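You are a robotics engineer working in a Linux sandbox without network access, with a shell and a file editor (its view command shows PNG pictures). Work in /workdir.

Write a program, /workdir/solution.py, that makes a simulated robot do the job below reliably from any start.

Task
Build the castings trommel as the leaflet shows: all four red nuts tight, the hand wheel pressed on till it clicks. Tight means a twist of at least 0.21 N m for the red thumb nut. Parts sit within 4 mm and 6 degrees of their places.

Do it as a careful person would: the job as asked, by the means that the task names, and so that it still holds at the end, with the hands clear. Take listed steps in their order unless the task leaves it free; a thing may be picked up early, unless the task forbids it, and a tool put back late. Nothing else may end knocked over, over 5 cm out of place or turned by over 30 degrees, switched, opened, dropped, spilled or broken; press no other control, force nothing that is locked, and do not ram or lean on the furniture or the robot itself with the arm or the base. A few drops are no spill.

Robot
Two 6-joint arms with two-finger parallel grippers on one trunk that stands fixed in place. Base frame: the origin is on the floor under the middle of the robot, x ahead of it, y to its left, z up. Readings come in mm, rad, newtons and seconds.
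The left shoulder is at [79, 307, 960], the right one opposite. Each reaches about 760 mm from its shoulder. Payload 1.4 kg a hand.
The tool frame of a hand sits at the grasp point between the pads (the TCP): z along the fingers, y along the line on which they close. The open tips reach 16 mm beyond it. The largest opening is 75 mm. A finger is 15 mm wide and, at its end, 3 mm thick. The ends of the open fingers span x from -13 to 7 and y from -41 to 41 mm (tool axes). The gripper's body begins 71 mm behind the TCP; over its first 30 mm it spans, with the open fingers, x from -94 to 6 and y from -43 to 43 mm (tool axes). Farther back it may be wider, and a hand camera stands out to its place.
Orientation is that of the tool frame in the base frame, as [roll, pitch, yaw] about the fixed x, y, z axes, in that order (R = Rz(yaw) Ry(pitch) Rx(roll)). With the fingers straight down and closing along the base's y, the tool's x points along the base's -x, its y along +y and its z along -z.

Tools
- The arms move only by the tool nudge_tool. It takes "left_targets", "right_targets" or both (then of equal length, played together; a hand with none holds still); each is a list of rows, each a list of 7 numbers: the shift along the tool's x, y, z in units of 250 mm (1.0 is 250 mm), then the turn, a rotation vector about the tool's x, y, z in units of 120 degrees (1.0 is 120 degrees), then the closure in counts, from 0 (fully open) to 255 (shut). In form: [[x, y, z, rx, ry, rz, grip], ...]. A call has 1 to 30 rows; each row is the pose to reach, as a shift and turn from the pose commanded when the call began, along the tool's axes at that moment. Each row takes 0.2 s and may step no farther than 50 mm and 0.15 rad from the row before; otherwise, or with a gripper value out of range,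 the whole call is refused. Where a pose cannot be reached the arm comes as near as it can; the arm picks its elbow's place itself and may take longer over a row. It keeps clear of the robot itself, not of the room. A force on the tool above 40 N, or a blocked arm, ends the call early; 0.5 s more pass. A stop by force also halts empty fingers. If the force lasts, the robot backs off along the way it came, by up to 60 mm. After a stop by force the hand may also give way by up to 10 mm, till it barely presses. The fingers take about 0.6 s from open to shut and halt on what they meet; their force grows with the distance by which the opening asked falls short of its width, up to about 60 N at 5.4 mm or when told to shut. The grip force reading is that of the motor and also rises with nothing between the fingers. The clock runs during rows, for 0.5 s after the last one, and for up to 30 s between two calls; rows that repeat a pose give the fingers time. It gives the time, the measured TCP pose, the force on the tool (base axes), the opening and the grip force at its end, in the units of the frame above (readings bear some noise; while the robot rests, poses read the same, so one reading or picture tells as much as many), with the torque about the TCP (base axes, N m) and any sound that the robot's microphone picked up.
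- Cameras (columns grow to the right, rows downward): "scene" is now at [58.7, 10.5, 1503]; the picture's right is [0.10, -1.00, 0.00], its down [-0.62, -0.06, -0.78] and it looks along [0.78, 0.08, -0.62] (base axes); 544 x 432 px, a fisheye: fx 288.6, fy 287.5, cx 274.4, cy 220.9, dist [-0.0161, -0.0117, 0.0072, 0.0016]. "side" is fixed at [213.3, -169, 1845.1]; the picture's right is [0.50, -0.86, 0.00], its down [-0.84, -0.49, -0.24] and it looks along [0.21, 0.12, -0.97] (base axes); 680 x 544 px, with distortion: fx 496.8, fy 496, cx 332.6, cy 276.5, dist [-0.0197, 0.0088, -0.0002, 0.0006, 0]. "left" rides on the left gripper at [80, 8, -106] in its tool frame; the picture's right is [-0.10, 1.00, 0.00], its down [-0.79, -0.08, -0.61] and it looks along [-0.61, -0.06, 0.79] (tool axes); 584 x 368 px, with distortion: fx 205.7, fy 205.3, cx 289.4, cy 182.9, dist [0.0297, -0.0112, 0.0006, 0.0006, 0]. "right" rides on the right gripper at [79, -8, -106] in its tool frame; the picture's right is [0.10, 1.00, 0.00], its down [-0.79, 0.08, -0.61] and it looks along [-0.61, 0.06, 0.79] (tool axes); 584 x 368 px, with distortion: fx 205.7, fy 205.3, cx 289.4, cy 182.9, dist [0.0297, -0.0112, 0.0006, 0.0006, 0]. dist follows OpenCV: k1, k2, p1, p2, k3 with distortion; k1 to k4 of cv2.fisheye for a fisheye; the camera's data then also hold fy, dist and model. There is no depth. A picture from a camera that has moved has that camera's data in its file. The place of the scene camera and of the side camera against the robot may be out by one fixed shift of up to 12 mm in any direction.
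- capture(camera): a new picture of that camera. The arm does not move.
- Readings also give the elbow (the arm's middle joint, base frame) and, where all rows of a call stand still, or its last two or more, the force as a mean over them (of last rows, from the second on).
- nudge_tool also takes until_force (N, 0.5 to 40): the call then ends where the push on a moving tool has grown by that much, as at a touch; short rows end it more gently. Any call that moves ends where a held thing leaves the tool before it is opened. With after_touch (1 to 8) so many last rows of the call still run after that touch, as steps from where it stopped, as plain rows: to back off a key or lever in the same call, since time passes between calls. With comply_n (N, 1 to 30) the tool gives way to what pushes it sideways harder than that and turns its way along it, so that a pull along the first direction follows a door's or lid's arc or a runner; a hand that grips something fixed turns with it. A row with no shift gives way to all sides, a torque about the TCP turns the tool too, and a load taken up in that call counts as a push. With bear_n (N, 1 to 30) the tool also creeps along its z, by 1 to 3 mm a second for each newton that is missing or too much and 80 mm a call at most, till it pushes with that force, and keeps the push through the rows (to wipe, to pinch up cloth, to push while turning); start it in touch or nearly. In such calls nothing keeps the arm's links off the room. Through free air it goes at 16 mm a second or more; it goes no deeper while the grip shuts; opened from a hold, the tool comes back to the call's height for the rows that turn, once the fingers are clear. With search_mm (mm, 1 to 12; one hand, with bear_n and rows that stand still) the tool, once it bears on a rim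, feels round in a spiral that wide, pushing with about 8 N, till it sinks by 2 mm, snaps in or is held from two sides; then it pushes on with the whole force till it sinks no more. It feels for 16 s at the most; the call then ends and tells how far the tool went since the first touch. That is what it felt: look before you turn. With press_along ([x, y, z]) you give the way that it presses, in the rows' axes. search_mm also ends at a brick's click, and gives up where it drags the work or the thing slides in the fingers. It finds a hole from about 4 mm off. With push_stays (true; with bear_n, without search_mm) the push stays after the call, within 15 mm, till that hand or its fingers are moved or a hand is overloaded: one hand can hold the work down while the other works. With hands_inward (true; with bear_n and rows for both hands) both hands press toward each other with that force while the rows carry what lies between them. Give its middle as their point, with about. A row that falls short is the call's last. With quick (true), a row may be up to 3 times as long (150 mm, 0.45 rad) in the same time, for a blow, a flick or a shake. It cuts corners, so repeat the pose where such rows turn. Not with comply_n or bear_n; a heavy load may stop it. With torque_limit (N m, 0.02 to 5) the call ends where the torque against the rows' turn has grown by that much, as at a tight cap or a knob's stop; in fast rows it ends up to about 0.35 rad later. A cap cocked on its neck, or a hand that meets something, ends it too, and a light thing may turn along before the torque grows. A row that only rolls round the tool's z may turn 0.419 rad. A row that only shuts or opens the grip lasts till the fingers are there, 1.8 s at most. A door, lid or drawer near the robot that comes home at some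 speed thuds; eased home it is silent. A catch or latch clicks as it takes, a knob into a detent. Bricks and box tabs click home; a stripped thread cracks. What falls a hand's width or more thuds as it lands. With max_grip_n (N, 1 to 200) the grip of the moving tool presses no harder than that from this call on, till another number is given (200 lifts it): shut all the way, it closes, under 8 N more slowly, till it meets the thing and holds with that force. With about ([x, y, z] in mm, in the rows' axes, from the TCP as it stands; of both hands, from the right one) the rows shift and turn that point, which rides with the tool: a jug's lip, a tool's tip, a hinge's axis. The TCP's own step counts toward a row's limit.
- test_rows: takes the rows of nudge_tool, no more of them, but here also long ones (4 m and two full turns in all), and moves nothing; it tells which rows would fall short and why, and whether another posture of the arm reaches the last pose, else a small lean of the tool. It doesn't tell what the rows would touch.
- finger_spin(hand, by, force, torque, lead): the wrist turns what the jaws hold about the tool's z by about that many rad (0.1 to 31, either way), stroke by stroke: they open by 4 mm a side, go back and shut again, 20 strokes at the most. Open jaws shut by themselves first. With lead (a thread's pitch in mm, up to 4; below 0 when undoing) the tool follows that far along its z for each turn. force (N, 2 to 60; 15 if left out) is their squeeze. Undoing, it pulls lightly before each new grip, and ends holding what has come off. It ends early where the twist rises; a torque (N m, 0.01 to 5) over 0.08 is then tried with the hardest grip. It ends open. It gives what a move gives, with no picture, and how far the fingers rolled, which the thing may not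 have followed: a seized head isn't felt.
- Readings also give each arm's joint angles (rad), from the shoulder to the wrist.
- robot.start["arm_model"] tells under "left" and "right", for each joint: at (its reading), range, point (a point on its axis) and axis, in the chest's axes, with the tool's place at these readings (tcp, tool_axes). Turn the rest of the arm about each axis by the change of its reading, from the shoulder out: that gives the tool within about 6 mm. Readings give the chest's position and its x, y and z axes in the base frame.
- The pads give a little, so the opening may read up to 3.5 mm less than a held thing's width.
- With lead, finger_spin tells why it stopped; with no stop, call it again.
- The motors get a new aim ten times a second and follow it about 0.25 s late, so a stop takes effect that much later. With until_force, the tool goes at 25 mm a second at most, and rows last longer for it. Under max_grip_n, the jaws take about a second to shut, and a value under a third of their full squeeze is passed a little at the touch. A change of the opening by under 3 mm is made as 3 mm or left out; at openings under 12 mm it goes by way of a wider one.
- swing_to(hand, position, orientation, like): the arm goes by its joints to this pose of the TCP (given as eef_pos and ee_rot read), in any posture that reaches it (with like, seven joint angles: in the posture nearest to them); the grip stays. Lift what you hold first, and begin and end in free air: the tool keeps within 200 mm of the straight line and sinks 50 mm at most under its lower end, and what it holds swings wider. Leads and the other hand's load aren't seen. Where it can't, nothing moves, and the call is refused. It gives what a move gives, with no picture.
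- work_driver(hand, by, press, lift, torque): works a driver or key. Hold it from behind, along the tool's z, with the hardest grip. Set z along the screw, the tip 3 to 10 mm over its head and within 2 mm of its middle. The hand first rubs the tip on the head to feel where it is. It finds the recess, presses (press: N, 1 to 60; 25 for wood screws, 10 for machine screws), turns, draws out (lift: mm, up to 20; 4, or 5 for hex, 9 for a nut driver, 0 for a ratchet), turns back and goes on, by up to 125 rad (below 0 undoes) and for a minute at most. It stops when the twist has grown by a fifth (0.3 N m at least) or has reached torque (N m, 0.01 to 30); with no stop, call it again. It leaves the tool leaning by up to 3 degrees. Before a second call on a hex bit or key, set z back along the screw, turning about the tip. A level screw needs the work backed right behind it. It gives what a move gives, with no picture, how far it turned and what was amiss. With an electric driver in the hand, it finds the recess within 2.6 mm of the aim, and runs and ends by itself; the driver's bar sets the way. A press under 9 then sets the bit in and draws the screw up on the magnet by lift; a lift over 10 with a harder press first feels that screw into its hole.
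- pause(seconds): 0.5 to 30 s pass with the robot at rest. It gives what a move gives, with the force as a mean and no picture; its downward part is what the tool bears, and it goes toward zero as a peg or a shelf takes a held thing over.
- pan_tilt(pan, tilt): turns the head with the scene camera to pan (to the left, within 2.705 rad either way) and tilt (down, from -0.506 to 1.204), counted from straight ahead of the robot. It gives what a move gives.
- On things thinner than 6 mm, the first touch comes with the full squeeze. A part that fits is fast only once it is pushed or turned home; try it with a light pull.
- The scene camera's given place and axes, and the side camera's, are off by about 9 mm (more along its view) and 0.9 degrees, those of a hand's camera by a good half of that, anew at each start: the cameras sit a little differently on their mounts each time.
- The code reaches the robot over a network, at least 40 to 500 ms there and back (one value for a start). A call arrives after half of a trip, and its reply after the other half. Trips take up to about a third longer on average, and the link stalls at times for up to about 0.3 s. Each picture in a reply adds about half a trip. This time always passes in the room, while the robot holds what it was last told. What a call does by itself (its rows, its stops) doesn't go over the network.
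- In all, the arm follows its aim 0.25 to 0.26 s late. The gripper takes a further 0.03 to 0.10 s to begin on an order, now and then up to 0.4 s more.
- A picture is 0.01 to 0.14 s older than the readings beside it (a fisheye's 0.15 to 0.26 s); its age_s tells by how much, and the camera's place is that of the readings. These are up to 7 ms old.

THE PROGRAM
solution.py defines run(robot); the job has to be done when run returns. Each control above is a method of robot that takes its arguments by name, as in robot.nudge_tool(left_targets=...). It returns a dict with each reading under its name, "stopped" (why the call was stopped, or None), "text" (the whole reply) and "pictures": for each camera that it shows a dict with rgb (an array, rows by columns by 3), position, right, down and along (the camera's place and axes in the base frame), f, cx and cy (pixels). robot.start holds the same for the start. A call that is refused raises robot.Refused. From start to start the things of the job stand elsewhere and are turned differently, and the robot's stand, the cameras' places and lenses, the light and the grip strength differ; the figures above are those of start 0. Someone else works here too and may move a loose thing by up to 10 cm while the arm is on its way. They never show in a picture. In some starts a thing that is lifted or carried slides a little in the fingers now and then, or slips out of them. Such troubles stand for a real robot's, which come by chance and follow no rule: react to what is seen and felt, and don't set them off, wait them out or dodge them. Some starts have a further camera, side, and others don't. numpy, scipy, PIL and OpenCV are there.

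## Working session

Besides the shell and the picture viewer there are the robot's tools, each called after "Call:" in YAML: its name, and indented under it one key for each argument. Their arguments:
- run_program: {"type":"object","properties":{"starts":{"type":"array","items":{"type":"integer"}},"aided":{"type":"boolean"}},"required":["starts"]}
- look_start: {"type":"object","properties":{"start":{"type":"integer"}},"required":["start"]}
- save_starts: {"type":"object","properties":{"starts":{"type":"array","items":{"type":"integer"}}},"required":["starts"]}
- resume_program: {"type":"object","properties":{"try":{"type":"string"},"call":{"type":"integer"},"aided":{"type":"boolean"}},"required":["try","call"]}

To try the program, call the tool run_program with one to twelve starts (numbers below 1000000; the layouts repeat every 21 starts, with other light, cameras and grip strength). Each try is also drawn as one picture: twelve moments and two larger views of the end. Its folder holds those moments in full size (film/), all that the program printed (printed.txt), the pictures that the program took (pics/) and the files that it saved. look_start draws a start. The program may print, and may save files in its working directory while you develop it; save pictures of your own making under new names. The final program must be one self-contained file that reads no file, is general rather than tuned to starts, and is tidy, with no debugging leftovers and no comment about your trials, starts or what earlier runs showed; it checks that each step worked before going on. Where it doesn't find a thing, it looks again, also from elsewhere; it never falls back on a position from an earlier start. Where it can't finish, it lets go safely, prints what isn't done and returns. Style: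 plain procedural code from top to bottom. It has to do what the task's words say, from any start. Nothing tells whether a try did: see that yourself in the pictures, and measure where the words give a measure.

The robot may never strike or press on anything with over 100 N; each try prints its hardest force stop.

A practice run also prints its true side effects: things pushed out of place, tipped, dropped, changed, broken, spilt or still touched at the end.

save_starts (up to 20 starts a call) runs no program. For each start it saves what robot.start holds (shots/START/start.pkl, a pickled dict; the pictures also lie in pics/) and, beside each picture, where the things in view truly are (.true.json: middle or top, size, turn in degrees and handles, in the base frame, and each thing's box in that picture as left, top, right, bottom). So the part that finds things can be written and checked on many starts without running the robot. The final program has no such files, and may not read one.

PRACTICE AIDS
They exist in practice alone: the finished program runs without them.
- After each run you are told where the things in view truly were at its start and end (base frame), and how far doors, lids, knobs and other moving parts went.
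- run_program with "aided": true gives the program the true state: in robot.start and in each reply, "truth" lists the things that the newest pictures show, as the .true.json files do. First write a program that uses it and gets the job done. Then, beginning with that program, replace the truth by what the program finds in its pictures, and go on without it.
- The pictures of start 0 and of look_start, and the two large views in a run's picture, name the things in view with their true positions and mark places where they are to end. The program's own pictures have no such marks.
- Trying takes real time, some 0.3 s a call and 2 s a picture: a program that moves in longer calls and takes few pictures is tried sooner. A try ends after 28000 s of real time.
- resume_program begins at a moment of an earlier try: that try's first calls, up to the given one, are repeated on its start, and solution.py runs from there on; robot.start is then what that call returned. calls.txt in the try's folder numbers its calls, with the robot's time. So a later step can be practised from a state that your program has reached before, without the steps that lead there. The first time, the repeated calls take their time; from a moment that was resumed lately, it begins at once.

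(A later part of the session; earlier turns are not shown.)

View /workdir/tmp/a.png

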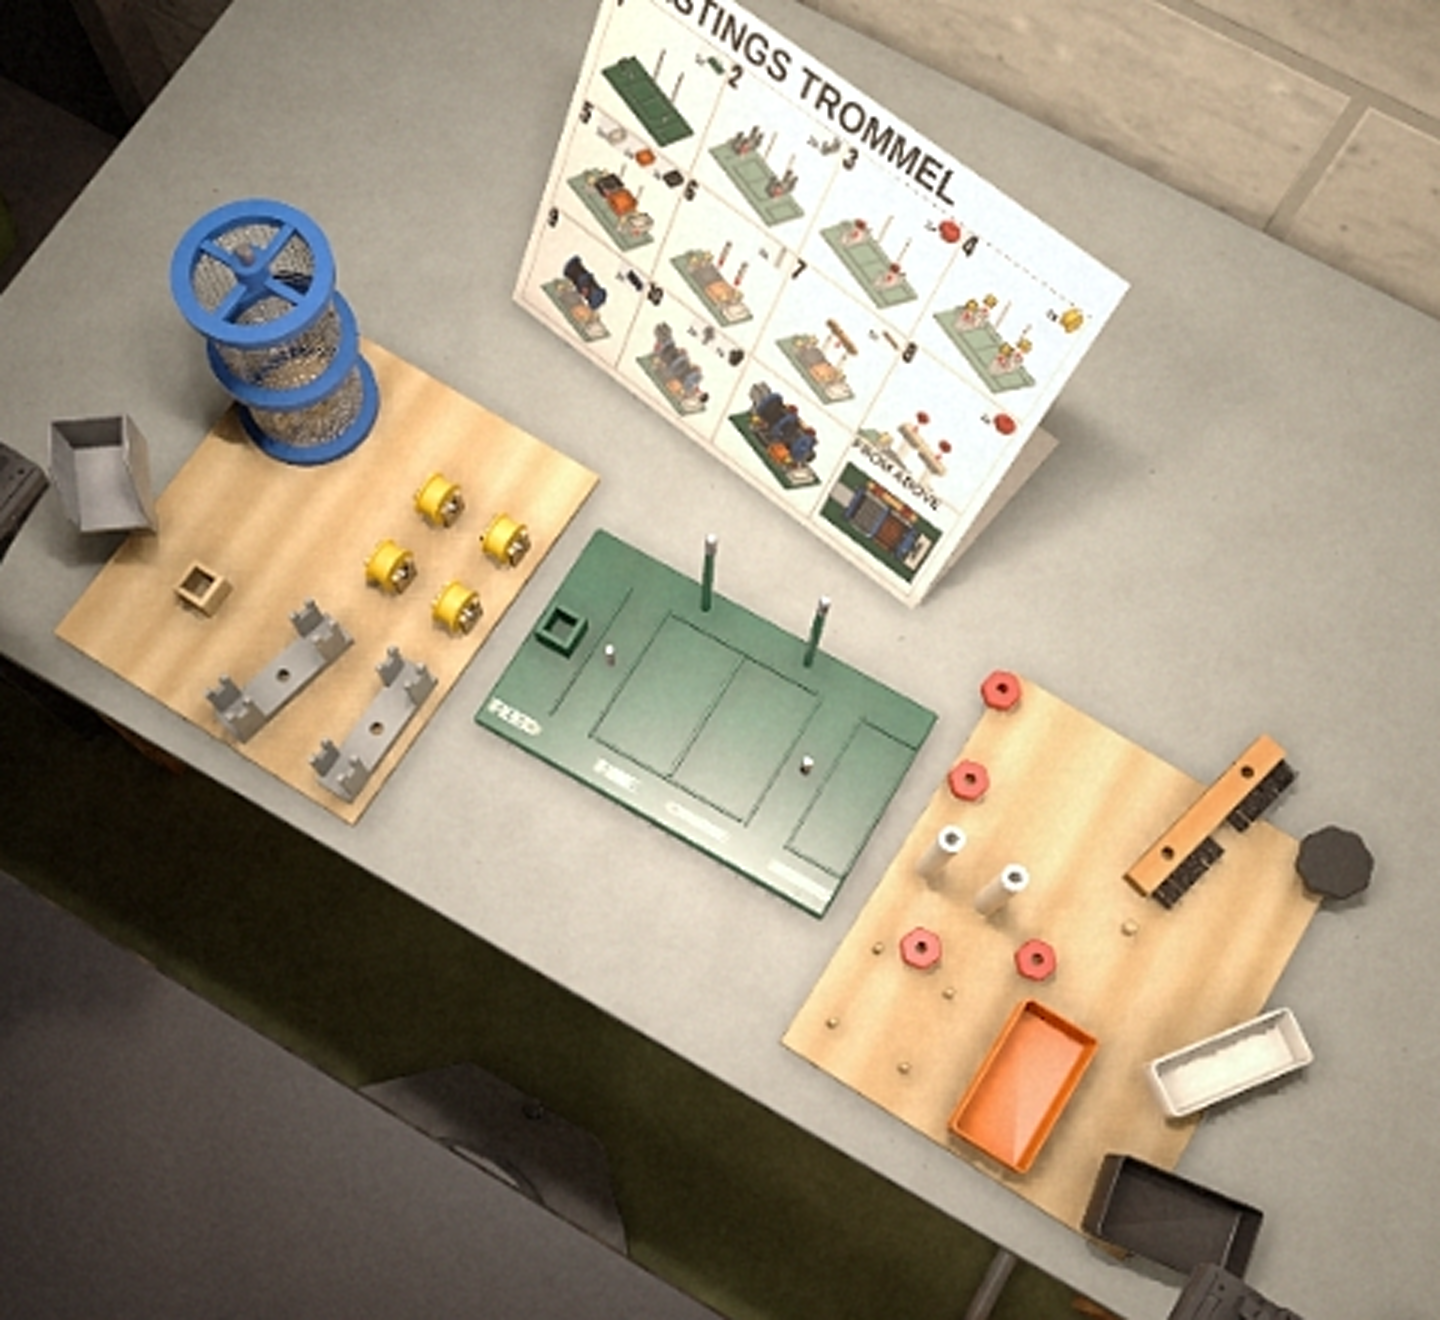

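```bash
cd /workdir; cat > common.py <<'EOF'
import numpy as np, cv2, json, pickle, glob
def camR(c): return np.array([c['right'],c['down'],c['along']],float)
def project(c,P):
    P=np.asarray(P,float).reshape(-1,3)
    q=(P-np.asarray(c['position']))@camR(c).T
    d=np.asarray(c['dist'],float)
    if c['model']=='fisheye':
        r=np.hypot(q[:,0],q[:,1]); th=np.arctan2(r,q[:,2])
        td=th*(1+d[0]*th**2+d[1]*th**4+d[2]*th**6+d[3]*th**8)
        s=td/np.maximum(r,1e-9); x=q[:,0]*s; y=q[:,1]*s
    else:
        z=np.maximum(q[:,2],1e-3)
        a=q[:,0]/z; b=q[:,1]/z; r2=np.minimum(a*a+b*b,4.0)
        k=1+d[0]*r2+d[1]*r2**2+d[4]*r2**3
        x=a*k+2*d[2]*a*b+d[3]*(r2+2*a*a); y=b*k+d[2]*(r2+2*b*b)+2*d[3]*a*b
    return np.stack([c['f']*x+c['cx'],c['fy']*y+c['cy']],1)
def topview(c,z=749,x0=800,x1=150,y0=750,y1=-650,s=0.5):
    xs=np.arange(x0,x1,-1/s); ys=np.arange(y0,y1,-1/s)
    X,Y=np.meshgrid(xs,ys,indexing='ij')
    uv=project(c,np.stack([X,Y,0*X+z],-1)).reshape(X.shape+(2,)).astype(np.float32)
    return cv2.remap(c['rgb'],uv[...,0],uv[...,1],cv2.INTER_CUBIC)
def start(s): return pickle.load(open(f'/workdir/shots/{s}/start.pkl','rb'))
def truth(s):
    th={}
    for f in glob.glob(f'/workdir/shots/{s}/pics/*.true.json'):
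        for t in json.load(open(f))['things']:
            th[(t['name'],tuple(t['centre']))]=t
    return [th[k] for k in sorted(th)]
def save(name,rgb): cv2.imwrite(name,np.ascontiguousarray(rgb[...,::-1]))
def grid(ims,n):
    h=max(i.shape[0] for i in ims); w=max(i.shape[1] for i in ims)
    out=np.zeros((h*((len(ims)+n-1)//n),w*n,3),np.uint8)
    for k,i in enumerate(ims): out[k//n*h:k//n*h+i.shape[0],k%n*w:k%n*w+i.shape[1]]=i
    return out
EOF
python3 -c "
from common import *
ims=[]
for s in range(21):
    st=start(s); c=st['pictures']['side']
    print(s,c['position'],c['rgb'].shape,c['f'],st['pictures']['scene']['rgb'].shape,st['pictures']['scene']['f'],st['pictures']['scene']['position'],st['pictures']['left']['rgb'].shape,st['pictures']['left']['f'],st['chest position'])
    im=topview(c,s=0.45); cv2.putText(im,str(s),(5,25),0,0.8,(255,255,0),2); ims.append(im)
save('tmp/a.png',grid(ims[:12],3)); save('tmp/b.png',grid(ims[12:],3))
for s in range(21,40):
    st=start(s); print(s,list(st['pictures']),st['pictures']['side']['position'],st['pictures']['side']['f'],st['pictures']['left']['f'])
"
```

```text
0 [ 213.3 -169.  1845.1] (544, 680, 3) 496.8 (432, 544, 3) 288.6 [  58.7   10.5 1503. ] (368, 584, 3) 205.7 [0.2, -0.1, 960.0]
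1 [  59.3 -155.9 2202.3] (544, 680, 3) 722.4 (432, 544, 3) 288.6 [  18.1   20.9 1458.7] (368, 584, 3) 205.7 [0.1, 0.1, 959.8]
2 [ 231.2  312.8 1845. ] (544, 680, 3) 573.0 (432, 544, 3) 288.6 [ 5.0600e+01 -5.0000e-01  1.4882e+03] (368, 584, 3) 205.7 [0.1, -0.0, 960.1]
3 [ 125.6   33.9 1877. ] (544, 680, 3) 499.3 (432, 544, 3) 288.6 [  14.9  -22.5 1457.1] (368, 584, 3) 205.7 [-0.1, -0.1, 960.0]
4 [ 636.6  289.  1864. ] (544, 680, 3) 535.2 (432, 544, 3) 288.6 [  17.3   14.4 1457.1] (368, 584, 3) 205.7 [-0.0, 0.1, 960.1]
5 [ 146.5  -89.8 1873.8] (544, 680, 3) 549.9 (432, 544, 3) 288.6 [  18.7   -5.6 1457.1] (368, 584, 3) 205.7 [-0.3, -0.0, 960.1]
6 [ 679.8  193.7 1929.8] (544, 680, 3) 530.0 (432, 544, 3) 288.6 [  37.7  -19.3 1474.9] (368, 584, 3) 205.7 [0.1, -0.1, 960.1]
7 [ 335.5  256.  1782. ] (544, 680, 3) 491.7 (432, 544, 3) 288.6 [  23.2   -7.5 1460.3] (368, 584, 3) 205.7 [-0.2, -0.0, 960.2]
8 [ 233.   287.2 1808.2] (544, 680, 3) 596.9 (432, 544, 3) 288.6 [  18.   -10.5 1457.1] (368, 584, 3) 205.7 [-0.2, -0.2, 960.0]
9 [ 516.8  186.  1876.4] (544, 680, 3) 486.9 (432, 544, 3) 288.6 [  18.7   -5.2 1457. ] (368, 584, 3) 205.7 [0.1, 0.0, 960.0]
10 [ 176.6  140.8 1840.8] (544, 680, 3) 630.5 (432, 544, 3) 288.6 [  18.4    7.7 1457.1] (368, 584, 3) 205.7 [0.0, -0.1, 960.0]
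11 [  92.   326.3 1857.4] (544, 680, 3) 577.6 (432, 544, 3) 288.6 [  17.8   26.9 1460.1] (368, 584, 3) 205.7 [-0.0, -0.1, 959.9]
12 [ 594.1  107.5 1889.5] (544, 680, 3) 513.5 (432, 544, 3) 288.6 [  33.1   18.7 1470.2] (368, 584, 3) 205.7 [0.1, -0.1, 960.0]
13 [ 671.5  321.7 1818.8] (544, 680, 3) 583.4 (432, 544, 3) 288.6 [  22.4    2.4 1459.5] (368, 584, 3) 205.7 [0.2, -0.2, 960.2]
14 [ 247.8   21.  1874.5] (544, 680, 3) 485.0 (432, 544, 3) 288.6 [  40.7   16.2 1477.5] (368, 584, 3) 205.7 [0.2, 0.0, 960.1]
15 [ 635.3 -326.3 1814. ] (544, 680, 3) 472.4 (432, 544, 3) 288.6 [  18.3    8.7 1457.1] (368, 584, 3) 205.7 [0.1, -0.0, 960.0]
16 [ 250.4   35.9 1897.7] (544, 680, 3) 489.8 (432, 544, 3) 288.6 [  48.1   -1.8 1484.6] (368, 584, 3) 205.7 [-0.1, 0.2, 959.9]
17 [ 648.   -17.9 2211.5] (544, 680, 3) 722.4 (432, 544, 3) 288.6 [  21.3   16.7 1460.2] (368, 584, 3) 205.7 [0.1, -0.1, 960.0]
18 [ 629.3  311.2 1885.5] (544, 680, 3) 485.6 (432, 544, 3) 288.6 [  54.5    9.5 1494.9] (368, 584, 3) 205.7 [0.1, -0.1, 960.1]
19 [ 714.1  163.6 2174. ] (544, 680, 3) 722.4 (432, 544, 3) 288.6 [  42.    14.3 1478.4] (368, 584, 3) 205.7 [0.1, 0.2, 959.9]
20 [ 265.   280.6 1899.9] (544, 680, 3) 602.4 (432, 544, 3) 288.6 [  36.5   43.1 1483.2] (368, 584, 3) 205.7 [-0.0, 0.1, 960.2]
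21 ['scene', 'right', 'left', 'side'] [ 594.6  -27.5 1888.4] 550.4 205.7
22 ['scene', 'right', 'left', 'side'] [ 565.6  156.4 1883.3] 568.0 205.7
23 ['scene', 'right', 'left', 'side'] [ 239.9  192.7 1840.7] 555.1 205.7
24 ['scene', 'right', 'left', 'side'] [ -25.9  265.1 2188.9] 641.1 205.7
25 ['scene', 'right', 'left', 'side'] [ 740.    10.8 1904.6] 595.7 205.7
26 ['scene', 'right', 'left', 'side'] [ 409.2  -20.1 1932.3] 491.4 205.7
27 ['scene', 'right', 'left', 'side'] [ 654.6   97.1 1939.5] 553.5 205.7
28 ['scene', 'right', 'left', 'side'] [ 707.6  -92.  1801.7] 543.7 205.7
29 ['scene', 'right', 'left', 'side'] [ 286.9  234.9 1877.6] 603.1 205.7
30 ['scene', 'right', 'left', 'side'] [ 733.5  145.6 1838.9] 542.0 205.7
31 ['scene', 'right', 'left', 'side'] [  19.6   87.8 2180.2] 700.2 205.7
32 ['scene', 'right', 'left', 'side'] [ 332.9   85.5 1941.6] 528.0 205.7
33 ['scene', 'right', 'left', 'side'] [ 418.   -97.9 2248.7] 565.0 205.7
34 ['scene', 'right', 'left', 'side'] [ 687.4  275.8 2188.7] 722.4 205.7
35 ['scene', 'right', 'left', 'side'] [ 273.9  304.5 1793.5] 535.8 205.7
36 ['scene', 'right', 'left', 'side'] [ 640.6 -166.3 1846.2] 589.6 205.7
37 ['scene', 'right', 'left', 'side'] [ 172.9  276.8 1805.7] 562.1 205.7
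38 ['scene', 'right', 'left', 'side'] [ 122.8  235.5 1834.8] 588.6 205.7
39 ['scene', 'right', 'left', 'side'] [ 630.3   69.3 1890.5] 567.5 205.7
```

View /workdir/tmp/a.png

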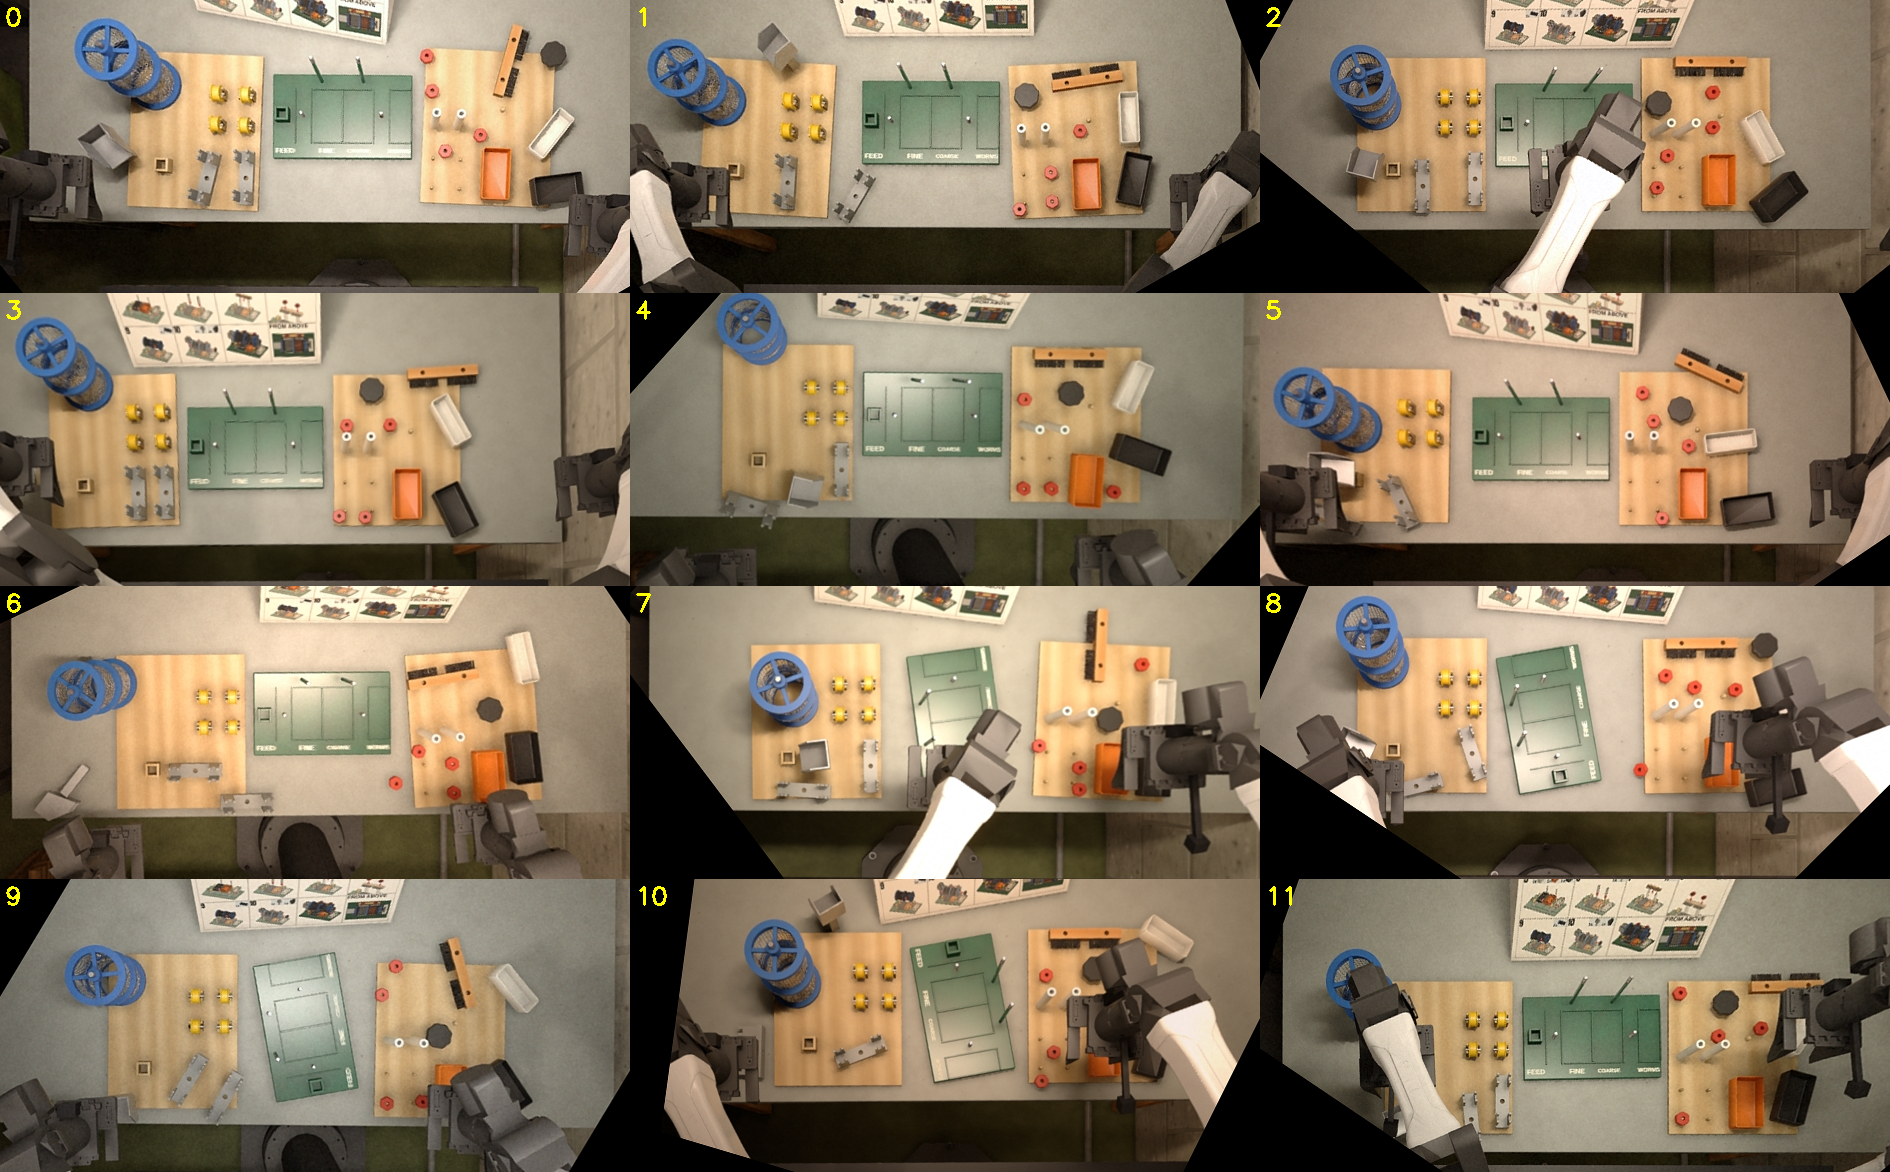

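View /workdir/tmp/b.png

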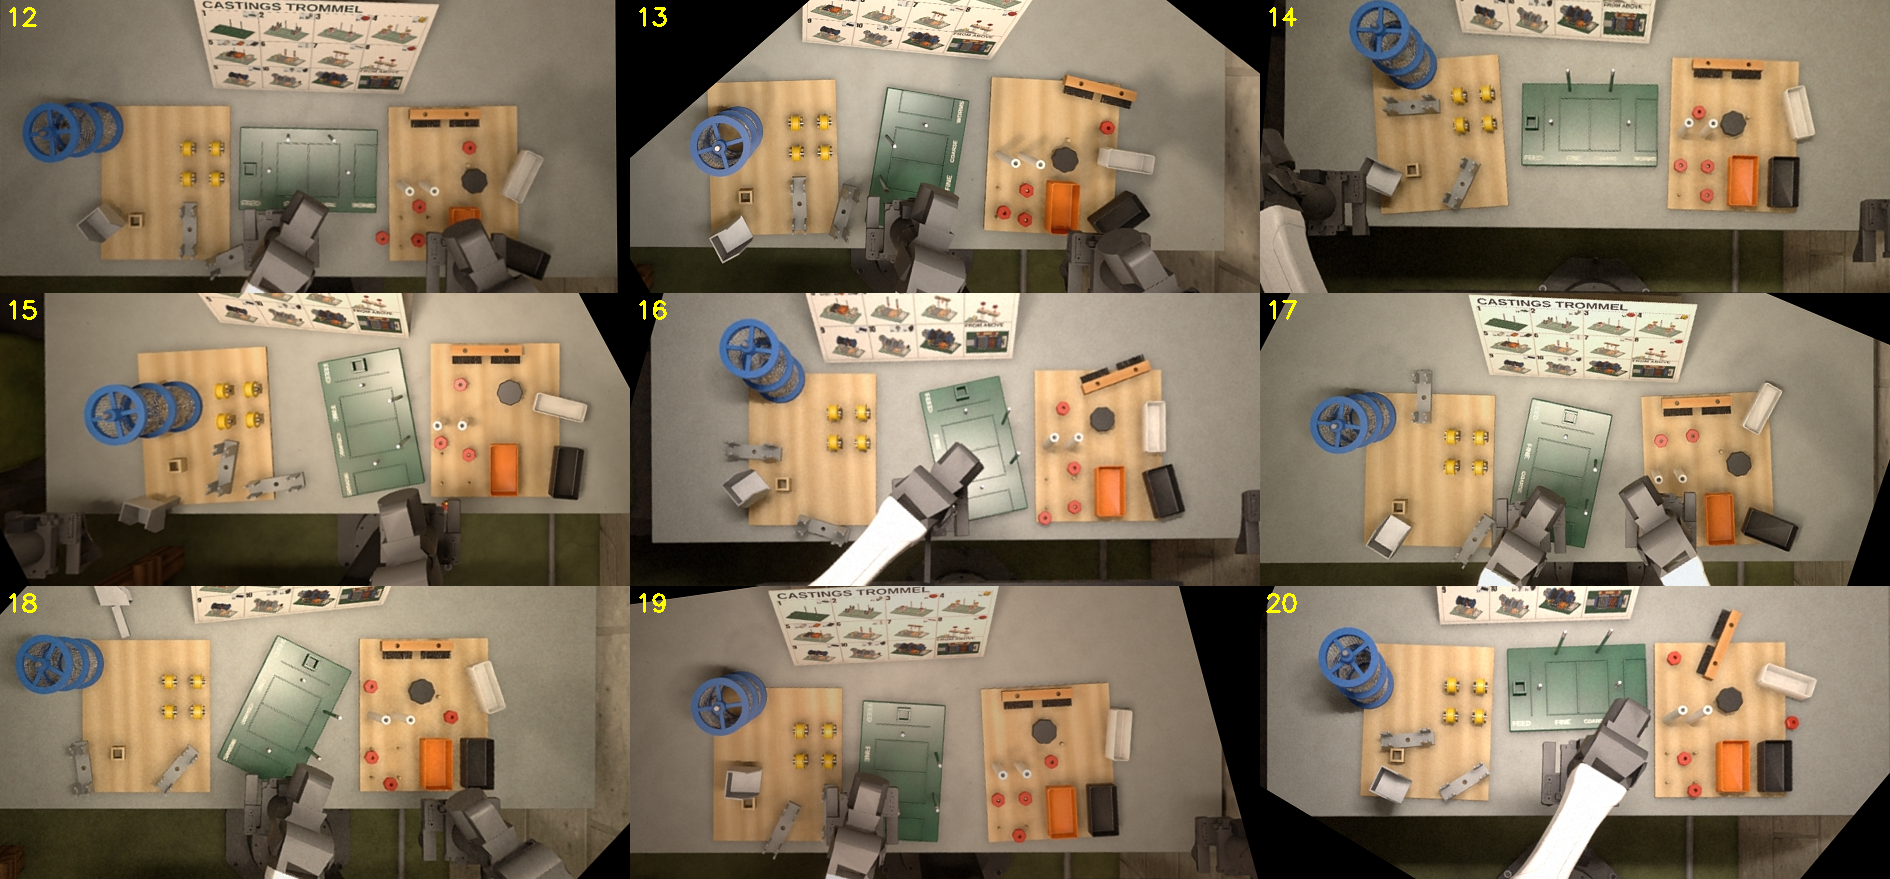

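```bash
cd /workdir; python3 -c "
from common import *
for nm in ['bed','hopper','drum','stand','brush','black','white catch','orange']:
  print(nm)
  out=[]
  for s in range(21):
    for t in truth(s):
      if nm in t['name'] and 'post' not in t['name']: out.append('%d:(%d,%d,%d y%d t%d)'%(s,*t['centre'],t['yaw'],t['tilt']))
  print(' '.join(out))
"
cat > kin.py <<'EOF'
import numpy as np
from scipy.spatial.transform import Rotation as Rot
IDX=[0,1,3,4,5,6]
def rotv(v): return Rot.from_rotvec(v).as_matrix()
def mk(st,hand):
    m=st['arm_model'][hand]
    C=np.array(st['chest position'])
    T0=np.eye(4); U,_,Vt=np.linalg.svd(np.array(m['tool_axes']).T); T0[:3,:3]=U@Vt; T0[:3,3]=np.array(m['tcp'])+C
    ax=np.array(m['axis'])[IDX]; ax/=np.linalg.norm(ax,axis=1)[:,None]
    return dict(at=np.array(m['at'])[IDX],rng=np.array(m['range'])[IDX],pt=np.array(m['point'])[IDX]+C,ax=ax,T0=T0)
def fk(a,q,full=False):
    T=np.eye(4); P=[];A=[]
    for i in range(6):
        P.append(T[:3,:3]@a['pt'][i]+T[:3,3]); A.append(T[:3,:3]@a['ax'][i])
        R=rotv(a['ax'][i]*(q[i]-a['at'][i])); M=np.eye(4); M[:3,:3]=R; M[:3,3]=a['pt'][i]-R@a['pt'][i]
        T=T@M
    T=T@a['T0']
    return (T,np.array(P),np.array(A)) if full else T
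EOF
python3 -c "
from common import *
from kin import *
np.set_printoptions(precision=3,suppress=True,linewidth=150)
for s in (0,7):
  st=start(s)
  for h in ('left','right'):
    a=mk(st,h)
    T,P,A=fk(a,[0,0,np.pi/2,0,np.pi/2,0],True)
    print(h);print(T[:3]);print(np.c_[P,A])
"
```

```text
bed
0:(530,-30,810 y-90 t0) 1:(530,70,810 y-90 t0) 2:(530,70,810 y-90 t0) 3:(466,172,810 y-90 t0) 4:(530,70,810 y-90 t0) 5:(480,120,810 y-90 t0) 6:(530,20,810 y-90 t0) 7:(502,28,810 y8 t0) 8:(501,107,810 y10 t0) 9:(468,69,810 y11 t0) 10:(504,24,810 y-170 t0) 11:(454,18,810 y-89 t0) 12:(439,70,810 y-91 t0) 13:(448,118,810 y-9 t0) 14:(530,20,810 y-90 t0) 15:(505,-72,810 y-170 t0) 16:(451,-15,810 y-168 t0) 17:(402,89,810 y168 t0) 18:(514,128,810 y154 t0) 19:(385,149,810 y177 t0) 20:(581,68,810 y-88 t0)
hopper
0:(439,425,814 y-144 t0) 1:(652,373,814 y131 t0) 2:(427,489,814 y-14 t0) 3:(382,621,814 y96 t0) 4:(388,338,814 y-103 t0) 5:(387,523,814 y-91 t0) 6:(366,575,764 y-126 t76) 7:(412,332,814 y97 t0) 8:(419,509,814 y-114 t0) 9:(302,449,814 y-172 t0) 10:(692,309,805 y30 t0) 11:(252,426,814 y-65 t0) 12:(343,488,814 y-141 t0) 13:(313,507,814 y-61 t0) 14:(396,448,814 y-117 t0) 15:(331,361,814 y164 t0) 16:(361,453,814 y-51 t0) 17:(288,432,814 y-32 t0) 18:(747,492,764 y-74 t76) 19:(385,472,814 y-96 t0) 20:(359,461,814 y-116 t0)
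drum
0:(598,377,851 y178 t0) 1:(576,534,851 y-58 t0) 2:(575,485,851 y18 t0) 3:(605,545,851 y-61 t0) 4:(703,443,849 y-125 t8) 5:(504,527,851 y166 t0) 6:(599,497,849 y146 t8) 7:(539,387,851 y110 t0) 8:(623,469,851 y5 t0) 9:(567,476,851 y7 t0) 10:(562,392,851 y-1 t0) 11:(507,499,849 y-78 t8) 12:(532,546,849 y-84 t9) 13:(511,515,851 y-73 t0) 14:(661,419,851 y88 t0) 15:(541,357,851 y-168 t0) 16:(615,416,851 y-96 t0) 17:(527,504,851 y-97 t0) 18:(627,597,849 y153 t8) 19:(550,500,851 y-173 t0) 20:(593,528,851 y127 t0)
stand
0:(392,262,775 y-104 t0) 0:(393,178,775 y-92 t0) 1:(366,235,766 y-120 t0) 1:(393,382,775 y-93 t0) 2:(394,381,775 y90 t0) 2:(410,267,775 y-90 t0) 3:(363,431,775 y-89 t0) 3:(364,369,775 y-89 t0) 4:(327,460,773 y161 t13) 4:(410,267,775 y-90 t0) 5:(305,570,775 y-29 t0) 5:(337,423,775 y-65 t0) 6:(340,185,775 y-1 t9) 6:(408,300,775 y0 t0) 7:(346,361,775 y177 t0) 7:(399,216,775 y-89 t0) 8:(353,396,775 y-166 t0) 8:(424,275,775 y-72 t0) 9:(316,244,775 y-119 t0) 9:(354,322,775 y59 t0) 10:(405,249,775 y20 t0) 10:(410,492,755 y88 t90) 11:(270,285,775 y96 t0) 11:(310,217,775 y-90 t0) 12:(250,236,775 y-158 t8) 12:(310,329,775 y-90 t0) 13:(338,277,773 y-107 t13) 13:(356,377,775 y-88 t0) 14:(394,300,775 y-115 t0) 14:(564,412,775 y-176 t0) 15:(372,133,774 y8 t8) 15:(409,244,775 y-100 t0) 16:(274,320,773 y-18 t14) 16:(449,470,775 y176 t0) 17:(258,273,775 y-124 t0) 17:(572,384,775 y89 t0) 18:(395,366,775 y50 t0) 18:(397,572,775 y-83 t0) 19:(263,407,775 y63 t0) 19:(299,303,775 y-90 t0) 20:(373,315,775 y-149 t0) 20:(466,440,775 y-175 t0)
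brush
0:(650,-399,757 y-15 t0) 1:(630,-273,757 y99 t0) 2:(656,-249,757 y-90 t0) 3:(620,-247,757 y-86 t0) 4:(654,-225,757 y-90 t0) 5:(630,-253,757 y65 t0) 6:(613,-245,757 y99 t0) 7:(663,-271,757 y178 t0) 8:(655,-224,757 y-89 t0) 9:(588,-260,757 y-164 t0) 10:(652,-245,757 y-90 t0) 11:(571,-405,757 y91 t0) 12:(554,-229,757 y-89 t0) 13:(603,-277,757 y-103 t0) 14:(655,-285,757 y-91 t0) 15:(654,-325,757 y-90 t0) 16:(617,-329,757 y110 t0) 17:(551,-219,757 y-88 t0) 18:(656,-162,757 y-90 t0) 19:(546,-153,757 y-87 t0) 20:(674,-237,757 y157 t0)
black
0:(373,-496,764 y-172 t8) 1:(402,-376,765 y79 t0) 2:(369,-394,764 y-142 t8) 3:(321,-269,765 y-65 t0) 4:(449,-375,765 y161 t0) 5:(322,-332,765 y-172 t0) 6:(432,-420,765 y96 t0) 7:(390,-393,765 y-93 t0) 8:(351,-381,765 y-165 t0) 9:(344,-362,765 y124 t0) 10:(402,-390,765 y-106 t0) 11:(315,-414,765 y75 t0) 12:(254,-389,765 y-21 t0) 13:(333,-316,765 y36 t0) 14:(403,-407,765 y-91 t0) 15:(398,-498,763 y-98 t12) 16:(354,-432,765 y105 t0) 17:(280,-377,765 y159 t0) 18:(408,-290,765 y-90 t0) 19:(304,-293,765 y-87 t0) 20:(405,-353,765 y-90 t0)
white catch
0:(490,-481,765 y52 t0) 1:(535,-365,765 y-87 t0) 2:(498,-356,765 y-62 t0) 3:(517,-260,765 y119 t0) 4:(594,-356,765 y-114 t0) 5:(468,-294,765 y-173 t0) 6:(651,-419,765 y102 t0) 7:(530,-408,765 y-93 t0) 8:(499,-392,765 y-134 t10) 9:(558,-380,764 y133 t9) 10:(647,-417,764 y-30 t8) 11:(461,-433,765 y53 t0) 12:(430,-392,765 y-116 t0) 13:(456,-333,764 y-9 t8) 14:(556,-438,765 y103 t0) 15:(540,-484,765 y-14 t0) 16:(495,-412,765 y-90 t0) 17:(547,-360,765 y-119 t0) 18:(575,-309,765 y109 t0) 19:(468,-330,763 y-95 t15) 20:(587,-377,765 y-19 t0)
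orange
0:(403,-362,765 y-92 t0) 1:(390,-272,765 y-87 t0) 2:(405,-263,765 y-90 t0) 3:(355,-163,765 y-90 t0) 4:(392,-259,765 y86 t0) 5:(355,-213,765 y-90 t0) 6:(392,-342,765 y-87 t0) 7:(394,-303,765 y-93 t0) 8:(407,-265,765 y-89 t0) 9:(336,-245,765 y-91 t0) 10:(403,-283,765 y-90 t0) 11:(305,-313,765 y-90 t0) 12:(305,-270,765 y-89 t0) 13:(353,-194,765 y-93 t0) 14:(406,-317,765 y-91 t0) 15:(405,-363,765 y-90 t0) 16:(355,-313,765 y-90 t0) 17:(304,-267,765 y-88 t0) 18:(408,-200,765 y-90 t0) 19:(299,-203,765 y-87 t0) 20:(405,-263,765 y-90 t0)
left
[[  -0.      -0.       1.     565.482]
 [   0.       1.       0.     299.915]
 [  -1.       0.      -0.    1239.825]]
[[  60.2    299.9    919.1      0.       0.      -1.   ]
 [  80.218  299.818  960.      -0.       1.       0.   ]
 [  80.228  299.887 1223.971   -0.       1.      -0.   ]
 [ 325.261  299.917 1283.929   -0.       1.       0.   ]
 [ 399.227  299.923 1323.343    0.       0.       1.   ]
 [ 434.568  299.875 1283.878   -1.      -0.       0.   ]]
right
[[   0.      -0.       1.     565.461]
 [  -0.       1.       0.    -300.029]
 [  -1.      -0.       0.    1240.088]]
[[  60.2   -300.1    919.1      0.       0.       1.   ]
 [  80.211 -300.075  960.       0.       1.       0.   ]
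 [  80.2   -300.045 1224.036    0.       1.       0.   ]
 [ 325.156 -300.049 1284.001    0.       1.       0.   ]
 [ 399.199 -300.14  1323.572    0.      -0.      -1.   ]
 [ 434.46  -300.079 1284.11     1.       0.       0.   ]]
left
[[  -0.       0.       1.     565.156]
 [  -0.       1.      -0.     299.983]
 [  -1.      -0.      -0.    1240.083]]
[[  59.8    300.     919.3      0.       0.      -1.   ]
 [  79.797  299.916  960.2      0.       1.       0.   ]
 [  79.807  299.994 1224.168    0.       1.       0.   ]
 [ 324.827  300.026 1284.164    0.       1.       0.   ]
 [ 398.869  300.023 1323.597    0.       0.       1.   ]
 [ 434.129  299.958 1284.108   -1.       0.       0.   ]]
right
[[   0.      -0.       1.     565.116]
 [   0.       1.       0.    -299.979]
 [  -1.       0.       0.    1240.127]]
[[  59.8   -300.     919.3      0.       0.       1.   ]
 [  79.841 -299.99   960.2     -0.       1.       0.   ]
 [  79.78  -300.    1224.158   -0.       1.       0.   ]
 [ 324.867 -299.975 1284.177   -0.       1.       0.   ]
 [ 398.895 -299.93  1323.612    0.       0.      -1.   ]
 [ 434.111 -299.983 1284.117    1.       0.       0.   ]]
```

```bash
cd /workdir; mkdir -p src; cat > src/arm0.py <<'EOF'
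import numpy as np, cv2, pickle, time, os, sys
np.set_printoptions(precision=3,suppress=True,linewidth=170)
def rotv(v): return cv2.Rodrigues(np.asarray(v,float).reshape(3,1))[0]
def logr(R):
    from scipy.spatial.transform import Rotation
    return Rotation.from_matrix(R).as_rotvec()
def rx(a): return rotv([a,0,0])
def ry(a): return rotv([0,a,0])
def rz(a): return rotv([0,0,a])
def pose(R=np.eye(3),p=(0,0,0)):
    T=np.eye(4); T[:3,:3]=R; T[:3,3]=p; return T
def inv(T): return pose(T[:3,:3].T,-T[:3,:3].T@T[:3,3])
def rpy(R): return [float(np.arctan2(R[2,1],R[2,2])),float(-np.arcsin(np.clip(R[2,0],-1,1))),float(np.arctan2(R[1,0],R[0,0]))]
def read(r,h):
    a=r[h+'_ee_rot']; return pose(rz(a[2])@ry(a[1])@rx(a[0]),r[h+'_eef_pos'])
def unit(v): v=np.asarray(v,float); return v/np.linalg.norm(v)
DOWN=np.diag([-1.,1,-1])
BASE={'left':np.array([60,300,960.]),'right':np.array([60,-300,960.])}
LO=np.array([-2.58,-1.536,0.035,-1.536,-1.536,-2.059]); HI=np.array([2.58,2.059,3.054,1.536,1.536,2.059])
def fk(h,q):
    T=pose(rz(q[0]),BASE[h])@pose(ry(q[1]),(20,0,0))@pose(ry(np.pi/2-q[2]),(0,0,264))
    return T
EOF
python3 -c "
from common import *
from kin import *
np.set_printoptions(precision=3,suppress=True,linewidth=150)
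st=start(0)
a=mk(st,'left')
for q in ([0,0,0,0,np.pi/2,0],[0,0.5,np.pi/2,0,np.pi/2,0],[0,0,np.pi/2,0,np.pi/2+0.5,0],[0,0,np.pi/2,0,np.pi/2,0.5]):
    T,P,A=fk(a,q,True); print(q); print(T[:3]); print(P[3])
"
```

```text
[0, 0, 0, 0, 1.5707963267948966, 0]
[[   1.      -0.       0.      64.375]
 [   0.       1.       0.     299.895]
 [  -0.      -0.       1.    1709.225]]
[  20.27   299.905 1469.004]
[0, 0.5, 1.5707963267948966, 0, 1.5707963267948966, 0]
[[ -0.48   -0.      0.877 640.232]
 [  0.      1.      0.    299.918]
 [ -0.877   0.     -0.48  972.921]]
[ 450.564  299.922 1126.794]
[0, 0, 1.5707963267948966, 0, 2.0707963267948966, 0]
[[  -0.      -0.48     0.878  545.131]
 [   0.       0.878    0.48   379.632]
 [  -1.       0.      -0.    1239.829]]
[ 325.261  299.917 1283.929]
[0, 0, 1.5707963267948966, 0, 1.5707963267948966, 0.5]
[[  -0.      -0.       1.     565.485]
 [  -0.479    0.878    0.     278.806]
 [  -0.878   -0.479   -0.    1245.201]]
[ 325.261  299.917 1283.929]
```

```bash
cd /workdir; python3 - <<'EOF'
s=open('src/arm0.py').read()
s=s[:s.index('def fk')]+'''
SIGN={'left':-1,'right':1}
def joints(r,h):
    j=r[h+'_joint angles']; s=SIGN[h]
    return np.array([s*j[0],j[1],j[3],j[4],s*(j[5]-np.pi/2),s*j[6]])
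def fk(h,q):
    T=pose(rz(q[0]),BASE[h])@pose(ry(q[1]),(20,0,0))@pose(ry(q[2]),(0,0,264))@pose(ry(q[3]),(-60,0,245))
    return T@pose(rx(q[4]),(0,0,74))@pose(rz(q[5]))@pose(p=(44.1,0,166.3))
def ik(h,T):
    R=T[:3,:3]; w=T[:3,3]-R@[44.1,0,166.3]-BASE[h]
    a=np.arctan2(w[1],w[0]); M=rz(-a)@R
    b=-np.arcsin(np.clip(M[1,2],-1,1)); phi=np.arctan2(M[0,2],M[2,2]); g=np.arctan2(M[1,0],M[1,1])
    if phi<-1: phi+=2*np.pi
    r=np.hypot(w[0],w[1])-20-74*np.sin(phi); z=w[2]-74*np.cos(phi)
    d=np.hypot(r,z); L=np.hypot(60,245)
    c=(d*d-264**2-L*L)/(2*264*L)
    if abs(c)>1: return None
    e=np.arccos(c); q1=np.arctan2(r,z)-np.arctan2(L*np.sin(e),264+L*c); q2=e+np.arctan2(60,245)
    q=np.array([a,q1,q2,phi-q1-q2,b,g])
    return q if (q>LO).all() and (q<HI).all() else None
def like(h,q):
    s=SIGN[h]; return [float(x) for x in (s*q[0],q[1],0,q[2],q[3],s*q[4]+np.pi/2,s*q[5])]
'''
open('src/arm0.py','w').write(s)
EOF
cat > src/e1.py <<'EOF'
def run(robot):
    log=[]
    print(os.getcwd(), os.listdir('.'), [a for a in dir(robot) if not a.startswith('_')])
    def call(name,**k):
        t=time.time(); r=getattr(robot,name)(**k); log.append((name,k,r))
        print(name,'real %.2f'%(time.time()-t),'t',r.get('t'),r.get('stopped'),list(r.get('pictures') or []))
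        return r
    def swing(h,T):
        q=ik(h,T)
        if q is None: print('no ik',T[:3,3]); return
        try: r=call('swing_to',hand=h,position=T[:3,3].tolist(),orientation=rpy(T[:3,:3]),like=like(h,q))
        except robot.Refused as e: print('refused',e); return
        print('  dq',joints(r,h)-q,'dp',read(r,h)[:3,3]-T[:3,3],r[h+'_force'])
        return r
    print(robot.start.get('truth'))
    r=call('nudge_tool',left_targets=[[0,0,-0.1,0,0,0,0],[0,0,-0.2,0,0,0,0],[0,0,-0.3,0,0,0,0]]); print(r['text'])
    r=call('test_rows',left_targets=[[-2,0,0,0,0,0,0]]); print(r['text'])
    r=call('pan_tilt',pan=0.0,tilt=0.95)
    r=call('capture',camera='scene'); print(r['text'])
    swing('left',pose(rz(-0.5)@ry(2.0),(500,80,1100)))
    call('capture',camera='left')
    for y in (130,30,-70,-150):
        h='left' if y>0 else 'right'
        if y==-70: swing('left',pose(ry(2.6),(400,300,1120)));swing('right',pose(ry(2.6),(400,-300,1120)))
        for x,z in ((740,900),(700,830)):
            swing(h,pose(ry(2.35),(x,y,z+60)))
            call('capture',camera=h)
    call('capture',camera='side')
    pickle.dump(log,open('log.pkl','wb'))
EOF
cat src/arm0.py src/e1.py > solution.py; python3 -c "
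from solution import *
import common
st=common.start(0)
for h in SIGN:
    q=joints(st,h); print(fk(h,q)-read(st,h)); print(q,ik(h,read(st,h)))
for y in (130,30,-70,-150):
        h='left' if y>0 else 'right'
        for x,z in ((740,900),(700,830)): print(ik(h,pose(ry(2.35),(x,y,z+60))),ik(h,pose(ry(2.0),(x,y,z+60))))
"
```

```text
[[-0.     0.001 -0.    -0.587]
 [ 0.001  0.    -0.    -0.315]
 [ 0.    -0.    -0.     0.21 ]
 [ 0.     0.     0.     0.   ]]
[ 0.382  0.101  1.806  1.236 -0.021  0.379] [ 0.382  0.103  1.804  1.235 -0.022  0.379]
[[-0.     0.     0.    -0.136]
 [ 0.    -0.    -0.001 -0.251]
 [-0.    -0.001  0.     0.067]
 [ 0.     0.     0.     0.   ]]
[-0.784  0.07   1.831  1.234  0.009 -0.784] [-0.783  0.07   1.831  1.234  0.009 -0.784]
None [-0.301  1.096  0.633  0.289 -0.273 -0.129]
None [-0.323  0.928  1.234 -0.141 -0.293 -0.139]
None None
None [-0.489  1.136  0.825  0.088 -0.442 -0.218]
None None
None [ 0.426  1.031  1.032 -0.027  0.385  0.187]
None [0.268 1.045 0.732 0.237 0.243 0.114]
None [ 0.288  0.903  1.282 -0.169  0.261  0.122]
```

```bash
cd /workdir; python3 -c "
from common import *
st=start(12)
save('tmp/a.png',grid([st['pictures']['side']['rgb'],st['pictures']['scene']['rgb']],2))"
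cat >> common.py <<'EOF'
def rays(c,uv):
    uv=np.asarray(uv,float).reshape(-1,1,2); K=np.array([[c['f'],0,c['cx']],[0,c['fy'],c['cy']],[0,0,1.]]); d=np.asarray(c['dist'],float)
    n=(cv2.fisheye.undistortPoints(uv,K,d) if c['model']=='fisheye' else cv2.undistortPoints(uv,K,d)).reshape(-1,2)
    v=np.c_[n,np.ones(len(n))]@camR(c); return v/np.linalg.norm(v,axis=1)[:,None]
def onplane(c,uv,z):
    v=rays(c,uv); p=np.asarray(c['position']); return p+v*((z-p[2])/v[:,2])[:,None]
def tri(cs,uvs):
    A=np.zeros((3,3));b=np.zeros(3)
    for c,uv in zip(cs,uvs):
        v=rays(c,uv)[0]; M=np.eye(3)-np.outer(v,v); A+=M; b+=M@np.asarray(c['position'])
    return np.linalg.solve(A,b)
np.set_printoptions(precision=2,suppress=True,linewidth=170)
EOF
```

```text
(no output)
```

View /workdir/tmp/a.png

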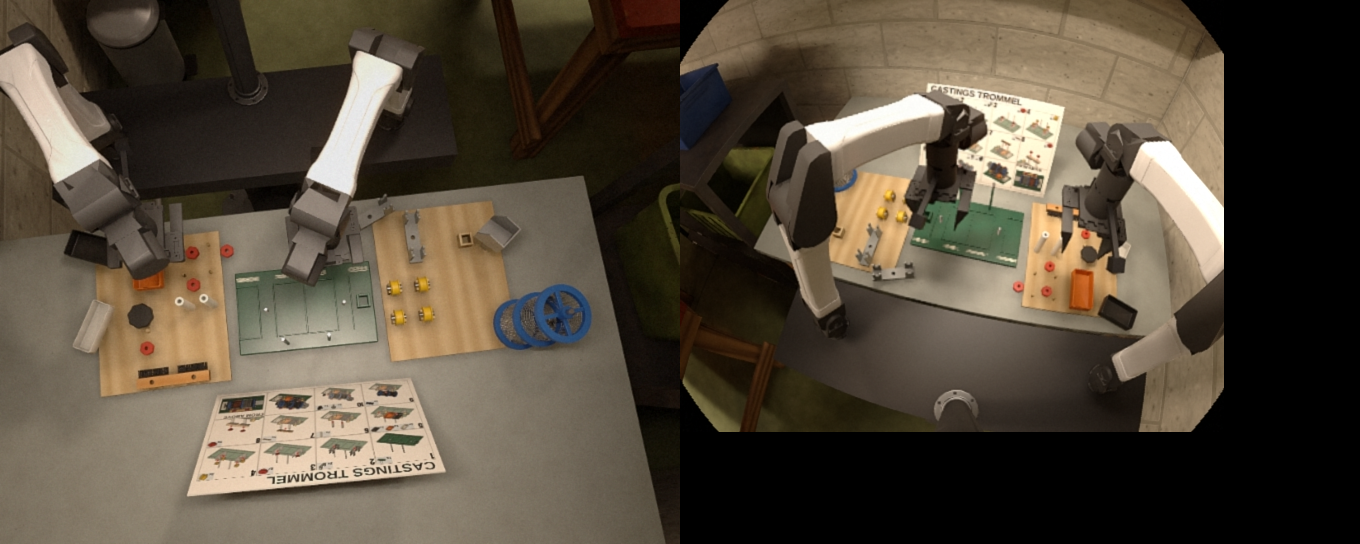

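```bash
cd /workdir; cat > tmp/t.py <<'EOF'
import sys; sys.path.insert(0,'/workdir')
from common import *
from solution import *
st=start(12); sd=st['pictures']['side']; sc=st['pictures']['scene']
BL,BR=onplane(sd,[(410,378),(217,395)],742)
TL=tri([sd,sc],[(445,473),(248,84)]);TR=tri([sd,sc],[(188,496),(385,102)])
print(BL,BR,TL,TR)
n=unit(np.cross(BR-BL,TL-BL)); print(n)
CAM=pose(np.array([[0,1,0],[-.79,0,-.61],[-.61,0,.79]]).T,(80,0,-106))
from scipy.optimize import minimize
pts=np.array([[0,41,16],[0,-41,16],[-94,43,-71],[-94,-43,-71],[100,25,-106],[100,-25,-106],[-44,0,-166]])
out=[]
for v in (0.72,0.44,0.16):
  for u in (0.125,0.375,0.625,0.875):
    P=(BL*(1-u)+BR*u)*(1-v)+(TL*(1-u)+TR*u)*v
    h='left' if u<0.5 else 'right'
    def cost(q):
        T=fk(h,q); C=T@CAM; d=(P-C[:3,3]); l=C[:3,:3].T@unit(d)
        W=pts@T[:3,:3].T+T[:3,3]
        c=np.linalg.norm(d)+300*(1+unit(d)@n)+2000*(l[0]**2+(l[1]+0.35)**2)
        c+=(np.maximum(0,35-(W-BL)@n)**2).sum()+(np.maximum(0,np.where(W[:,0]<570,930,800)-W[:,2])**2).sum()
        return c
    best=min((minimize(cost,np.array([0.4*SIGN[h],0.7,1.2,0.3,0,0])+np.random.randn(6)*0.3,bounds=list(zip(LO+[0,0,.6,.1,.1,.1],HI-.1))) for _ in range(6)),key=lambda r:r.fun)
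    T=fk(h,best.x); print(h,best.x,best.fun,T[:3,3],(T@CAM)[:3,3]); out.append((h,np.round(best.x,3).tolist()))
out.sort(key=lambda a:a[0])
s=open('src/e1.py').read()
s=s[:s.index("    swing('left',pose(rz(-0.5)")]+f'''    views={out}
    for k,(h,q) in enumerate(views):
        if k==6: swing('left',pose(ry(2.2),(500,150,1120)));swing('left',pose(ry(2.6),(400,300,1120)));swing('right',pose(ry(2.6),(400,-200,1120)))
        swing(h,fk(h,q))
        call('pause',seconds=0.5)
        for _ in range(2): call('capture',camera=h)
    call('capture',camera='side')
    pickle.dump(log,open('log.pkl','wb'))
'''
open('solution.py','w').write(open('src/arm0.py').read()+s)
EOF
python3 tmp/t.py
```

```text
[606.473 277.098 742.   ] [ 592.449 -146.482  742.   ] [ 761.119  271.941 1008.755] [ 741.731 -134.186 1037.963]
[-0.865  0.029  0.502]
left [-0.087  0.931  1.454 -1.436  1.436  0.423] 104.00535003374418 [ 603.661   89.603 1014.506] [670.314 193.657 965.863]
left [-0.227  0.948  0.635  0.643 -0.079 -0.64 ] 166.66322762863538 [690.816 140.958 995.882] [ 561.401  113.313 1006.993]
right [0.429 1.006 0.635 0.555 0.257 1.244] 163.06849654095728 [681.206 -17.787 988.388] [ 564.468   39.03  1016.317]
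right [ 0.275  1.061  1.201 -1.436 -1.436 -0.31 ] 58.69267570847187 [ 580.213   16.14  1022.5  ] [666.355 -72.096 973.205]
left [-0.144  0.798  1.082  0.485 -0.078 -0.079] 172.8273490113335 [652.794 223.493 924.948] [521.443 227.841 944.022]
left [-0.256  0.981  1.535 -1.436  1.436  0.369] 91.53145806146884 [550.557   3.329 959.628] [624.365  96.58  900.528]
right [0.466 1.063 0.635 0.658 0.213 0.879] 169.34603451388736 [644.899  -7.955 924.388] [518.332  20.886 952.409]
right [ 0.299  0.999  1.504 -1.436 -1.436 -0.372] 73.01006759198934 [541.801  18.785 960.055] [620.467 -70.961 901.803]
left [-0.244  0.542  1.513  0.439 -0.304  0.039] 300.2460736523862 [563.405 227.54  913.877] [434.812 229.964 946.949]
left [-0.375  0.757  0.954  0.963 -0.159 -0.304] 306.9772119161881 [551.688 120.926 943.76 ] [431.14  124.917 999.332]
right [ 0.555  0.866  1.454 -1.436 -1.29   0.161] 246.336134629236 [ 447.571  130.913 1046.098] [514.489  56.769 958.573]
right [ 0.505  0.976  1.252 -0.429 -0.729 -0.581] 263.00697860505375 [601.259 104.92  921.369] [595.518 -16.331 867.505]
```

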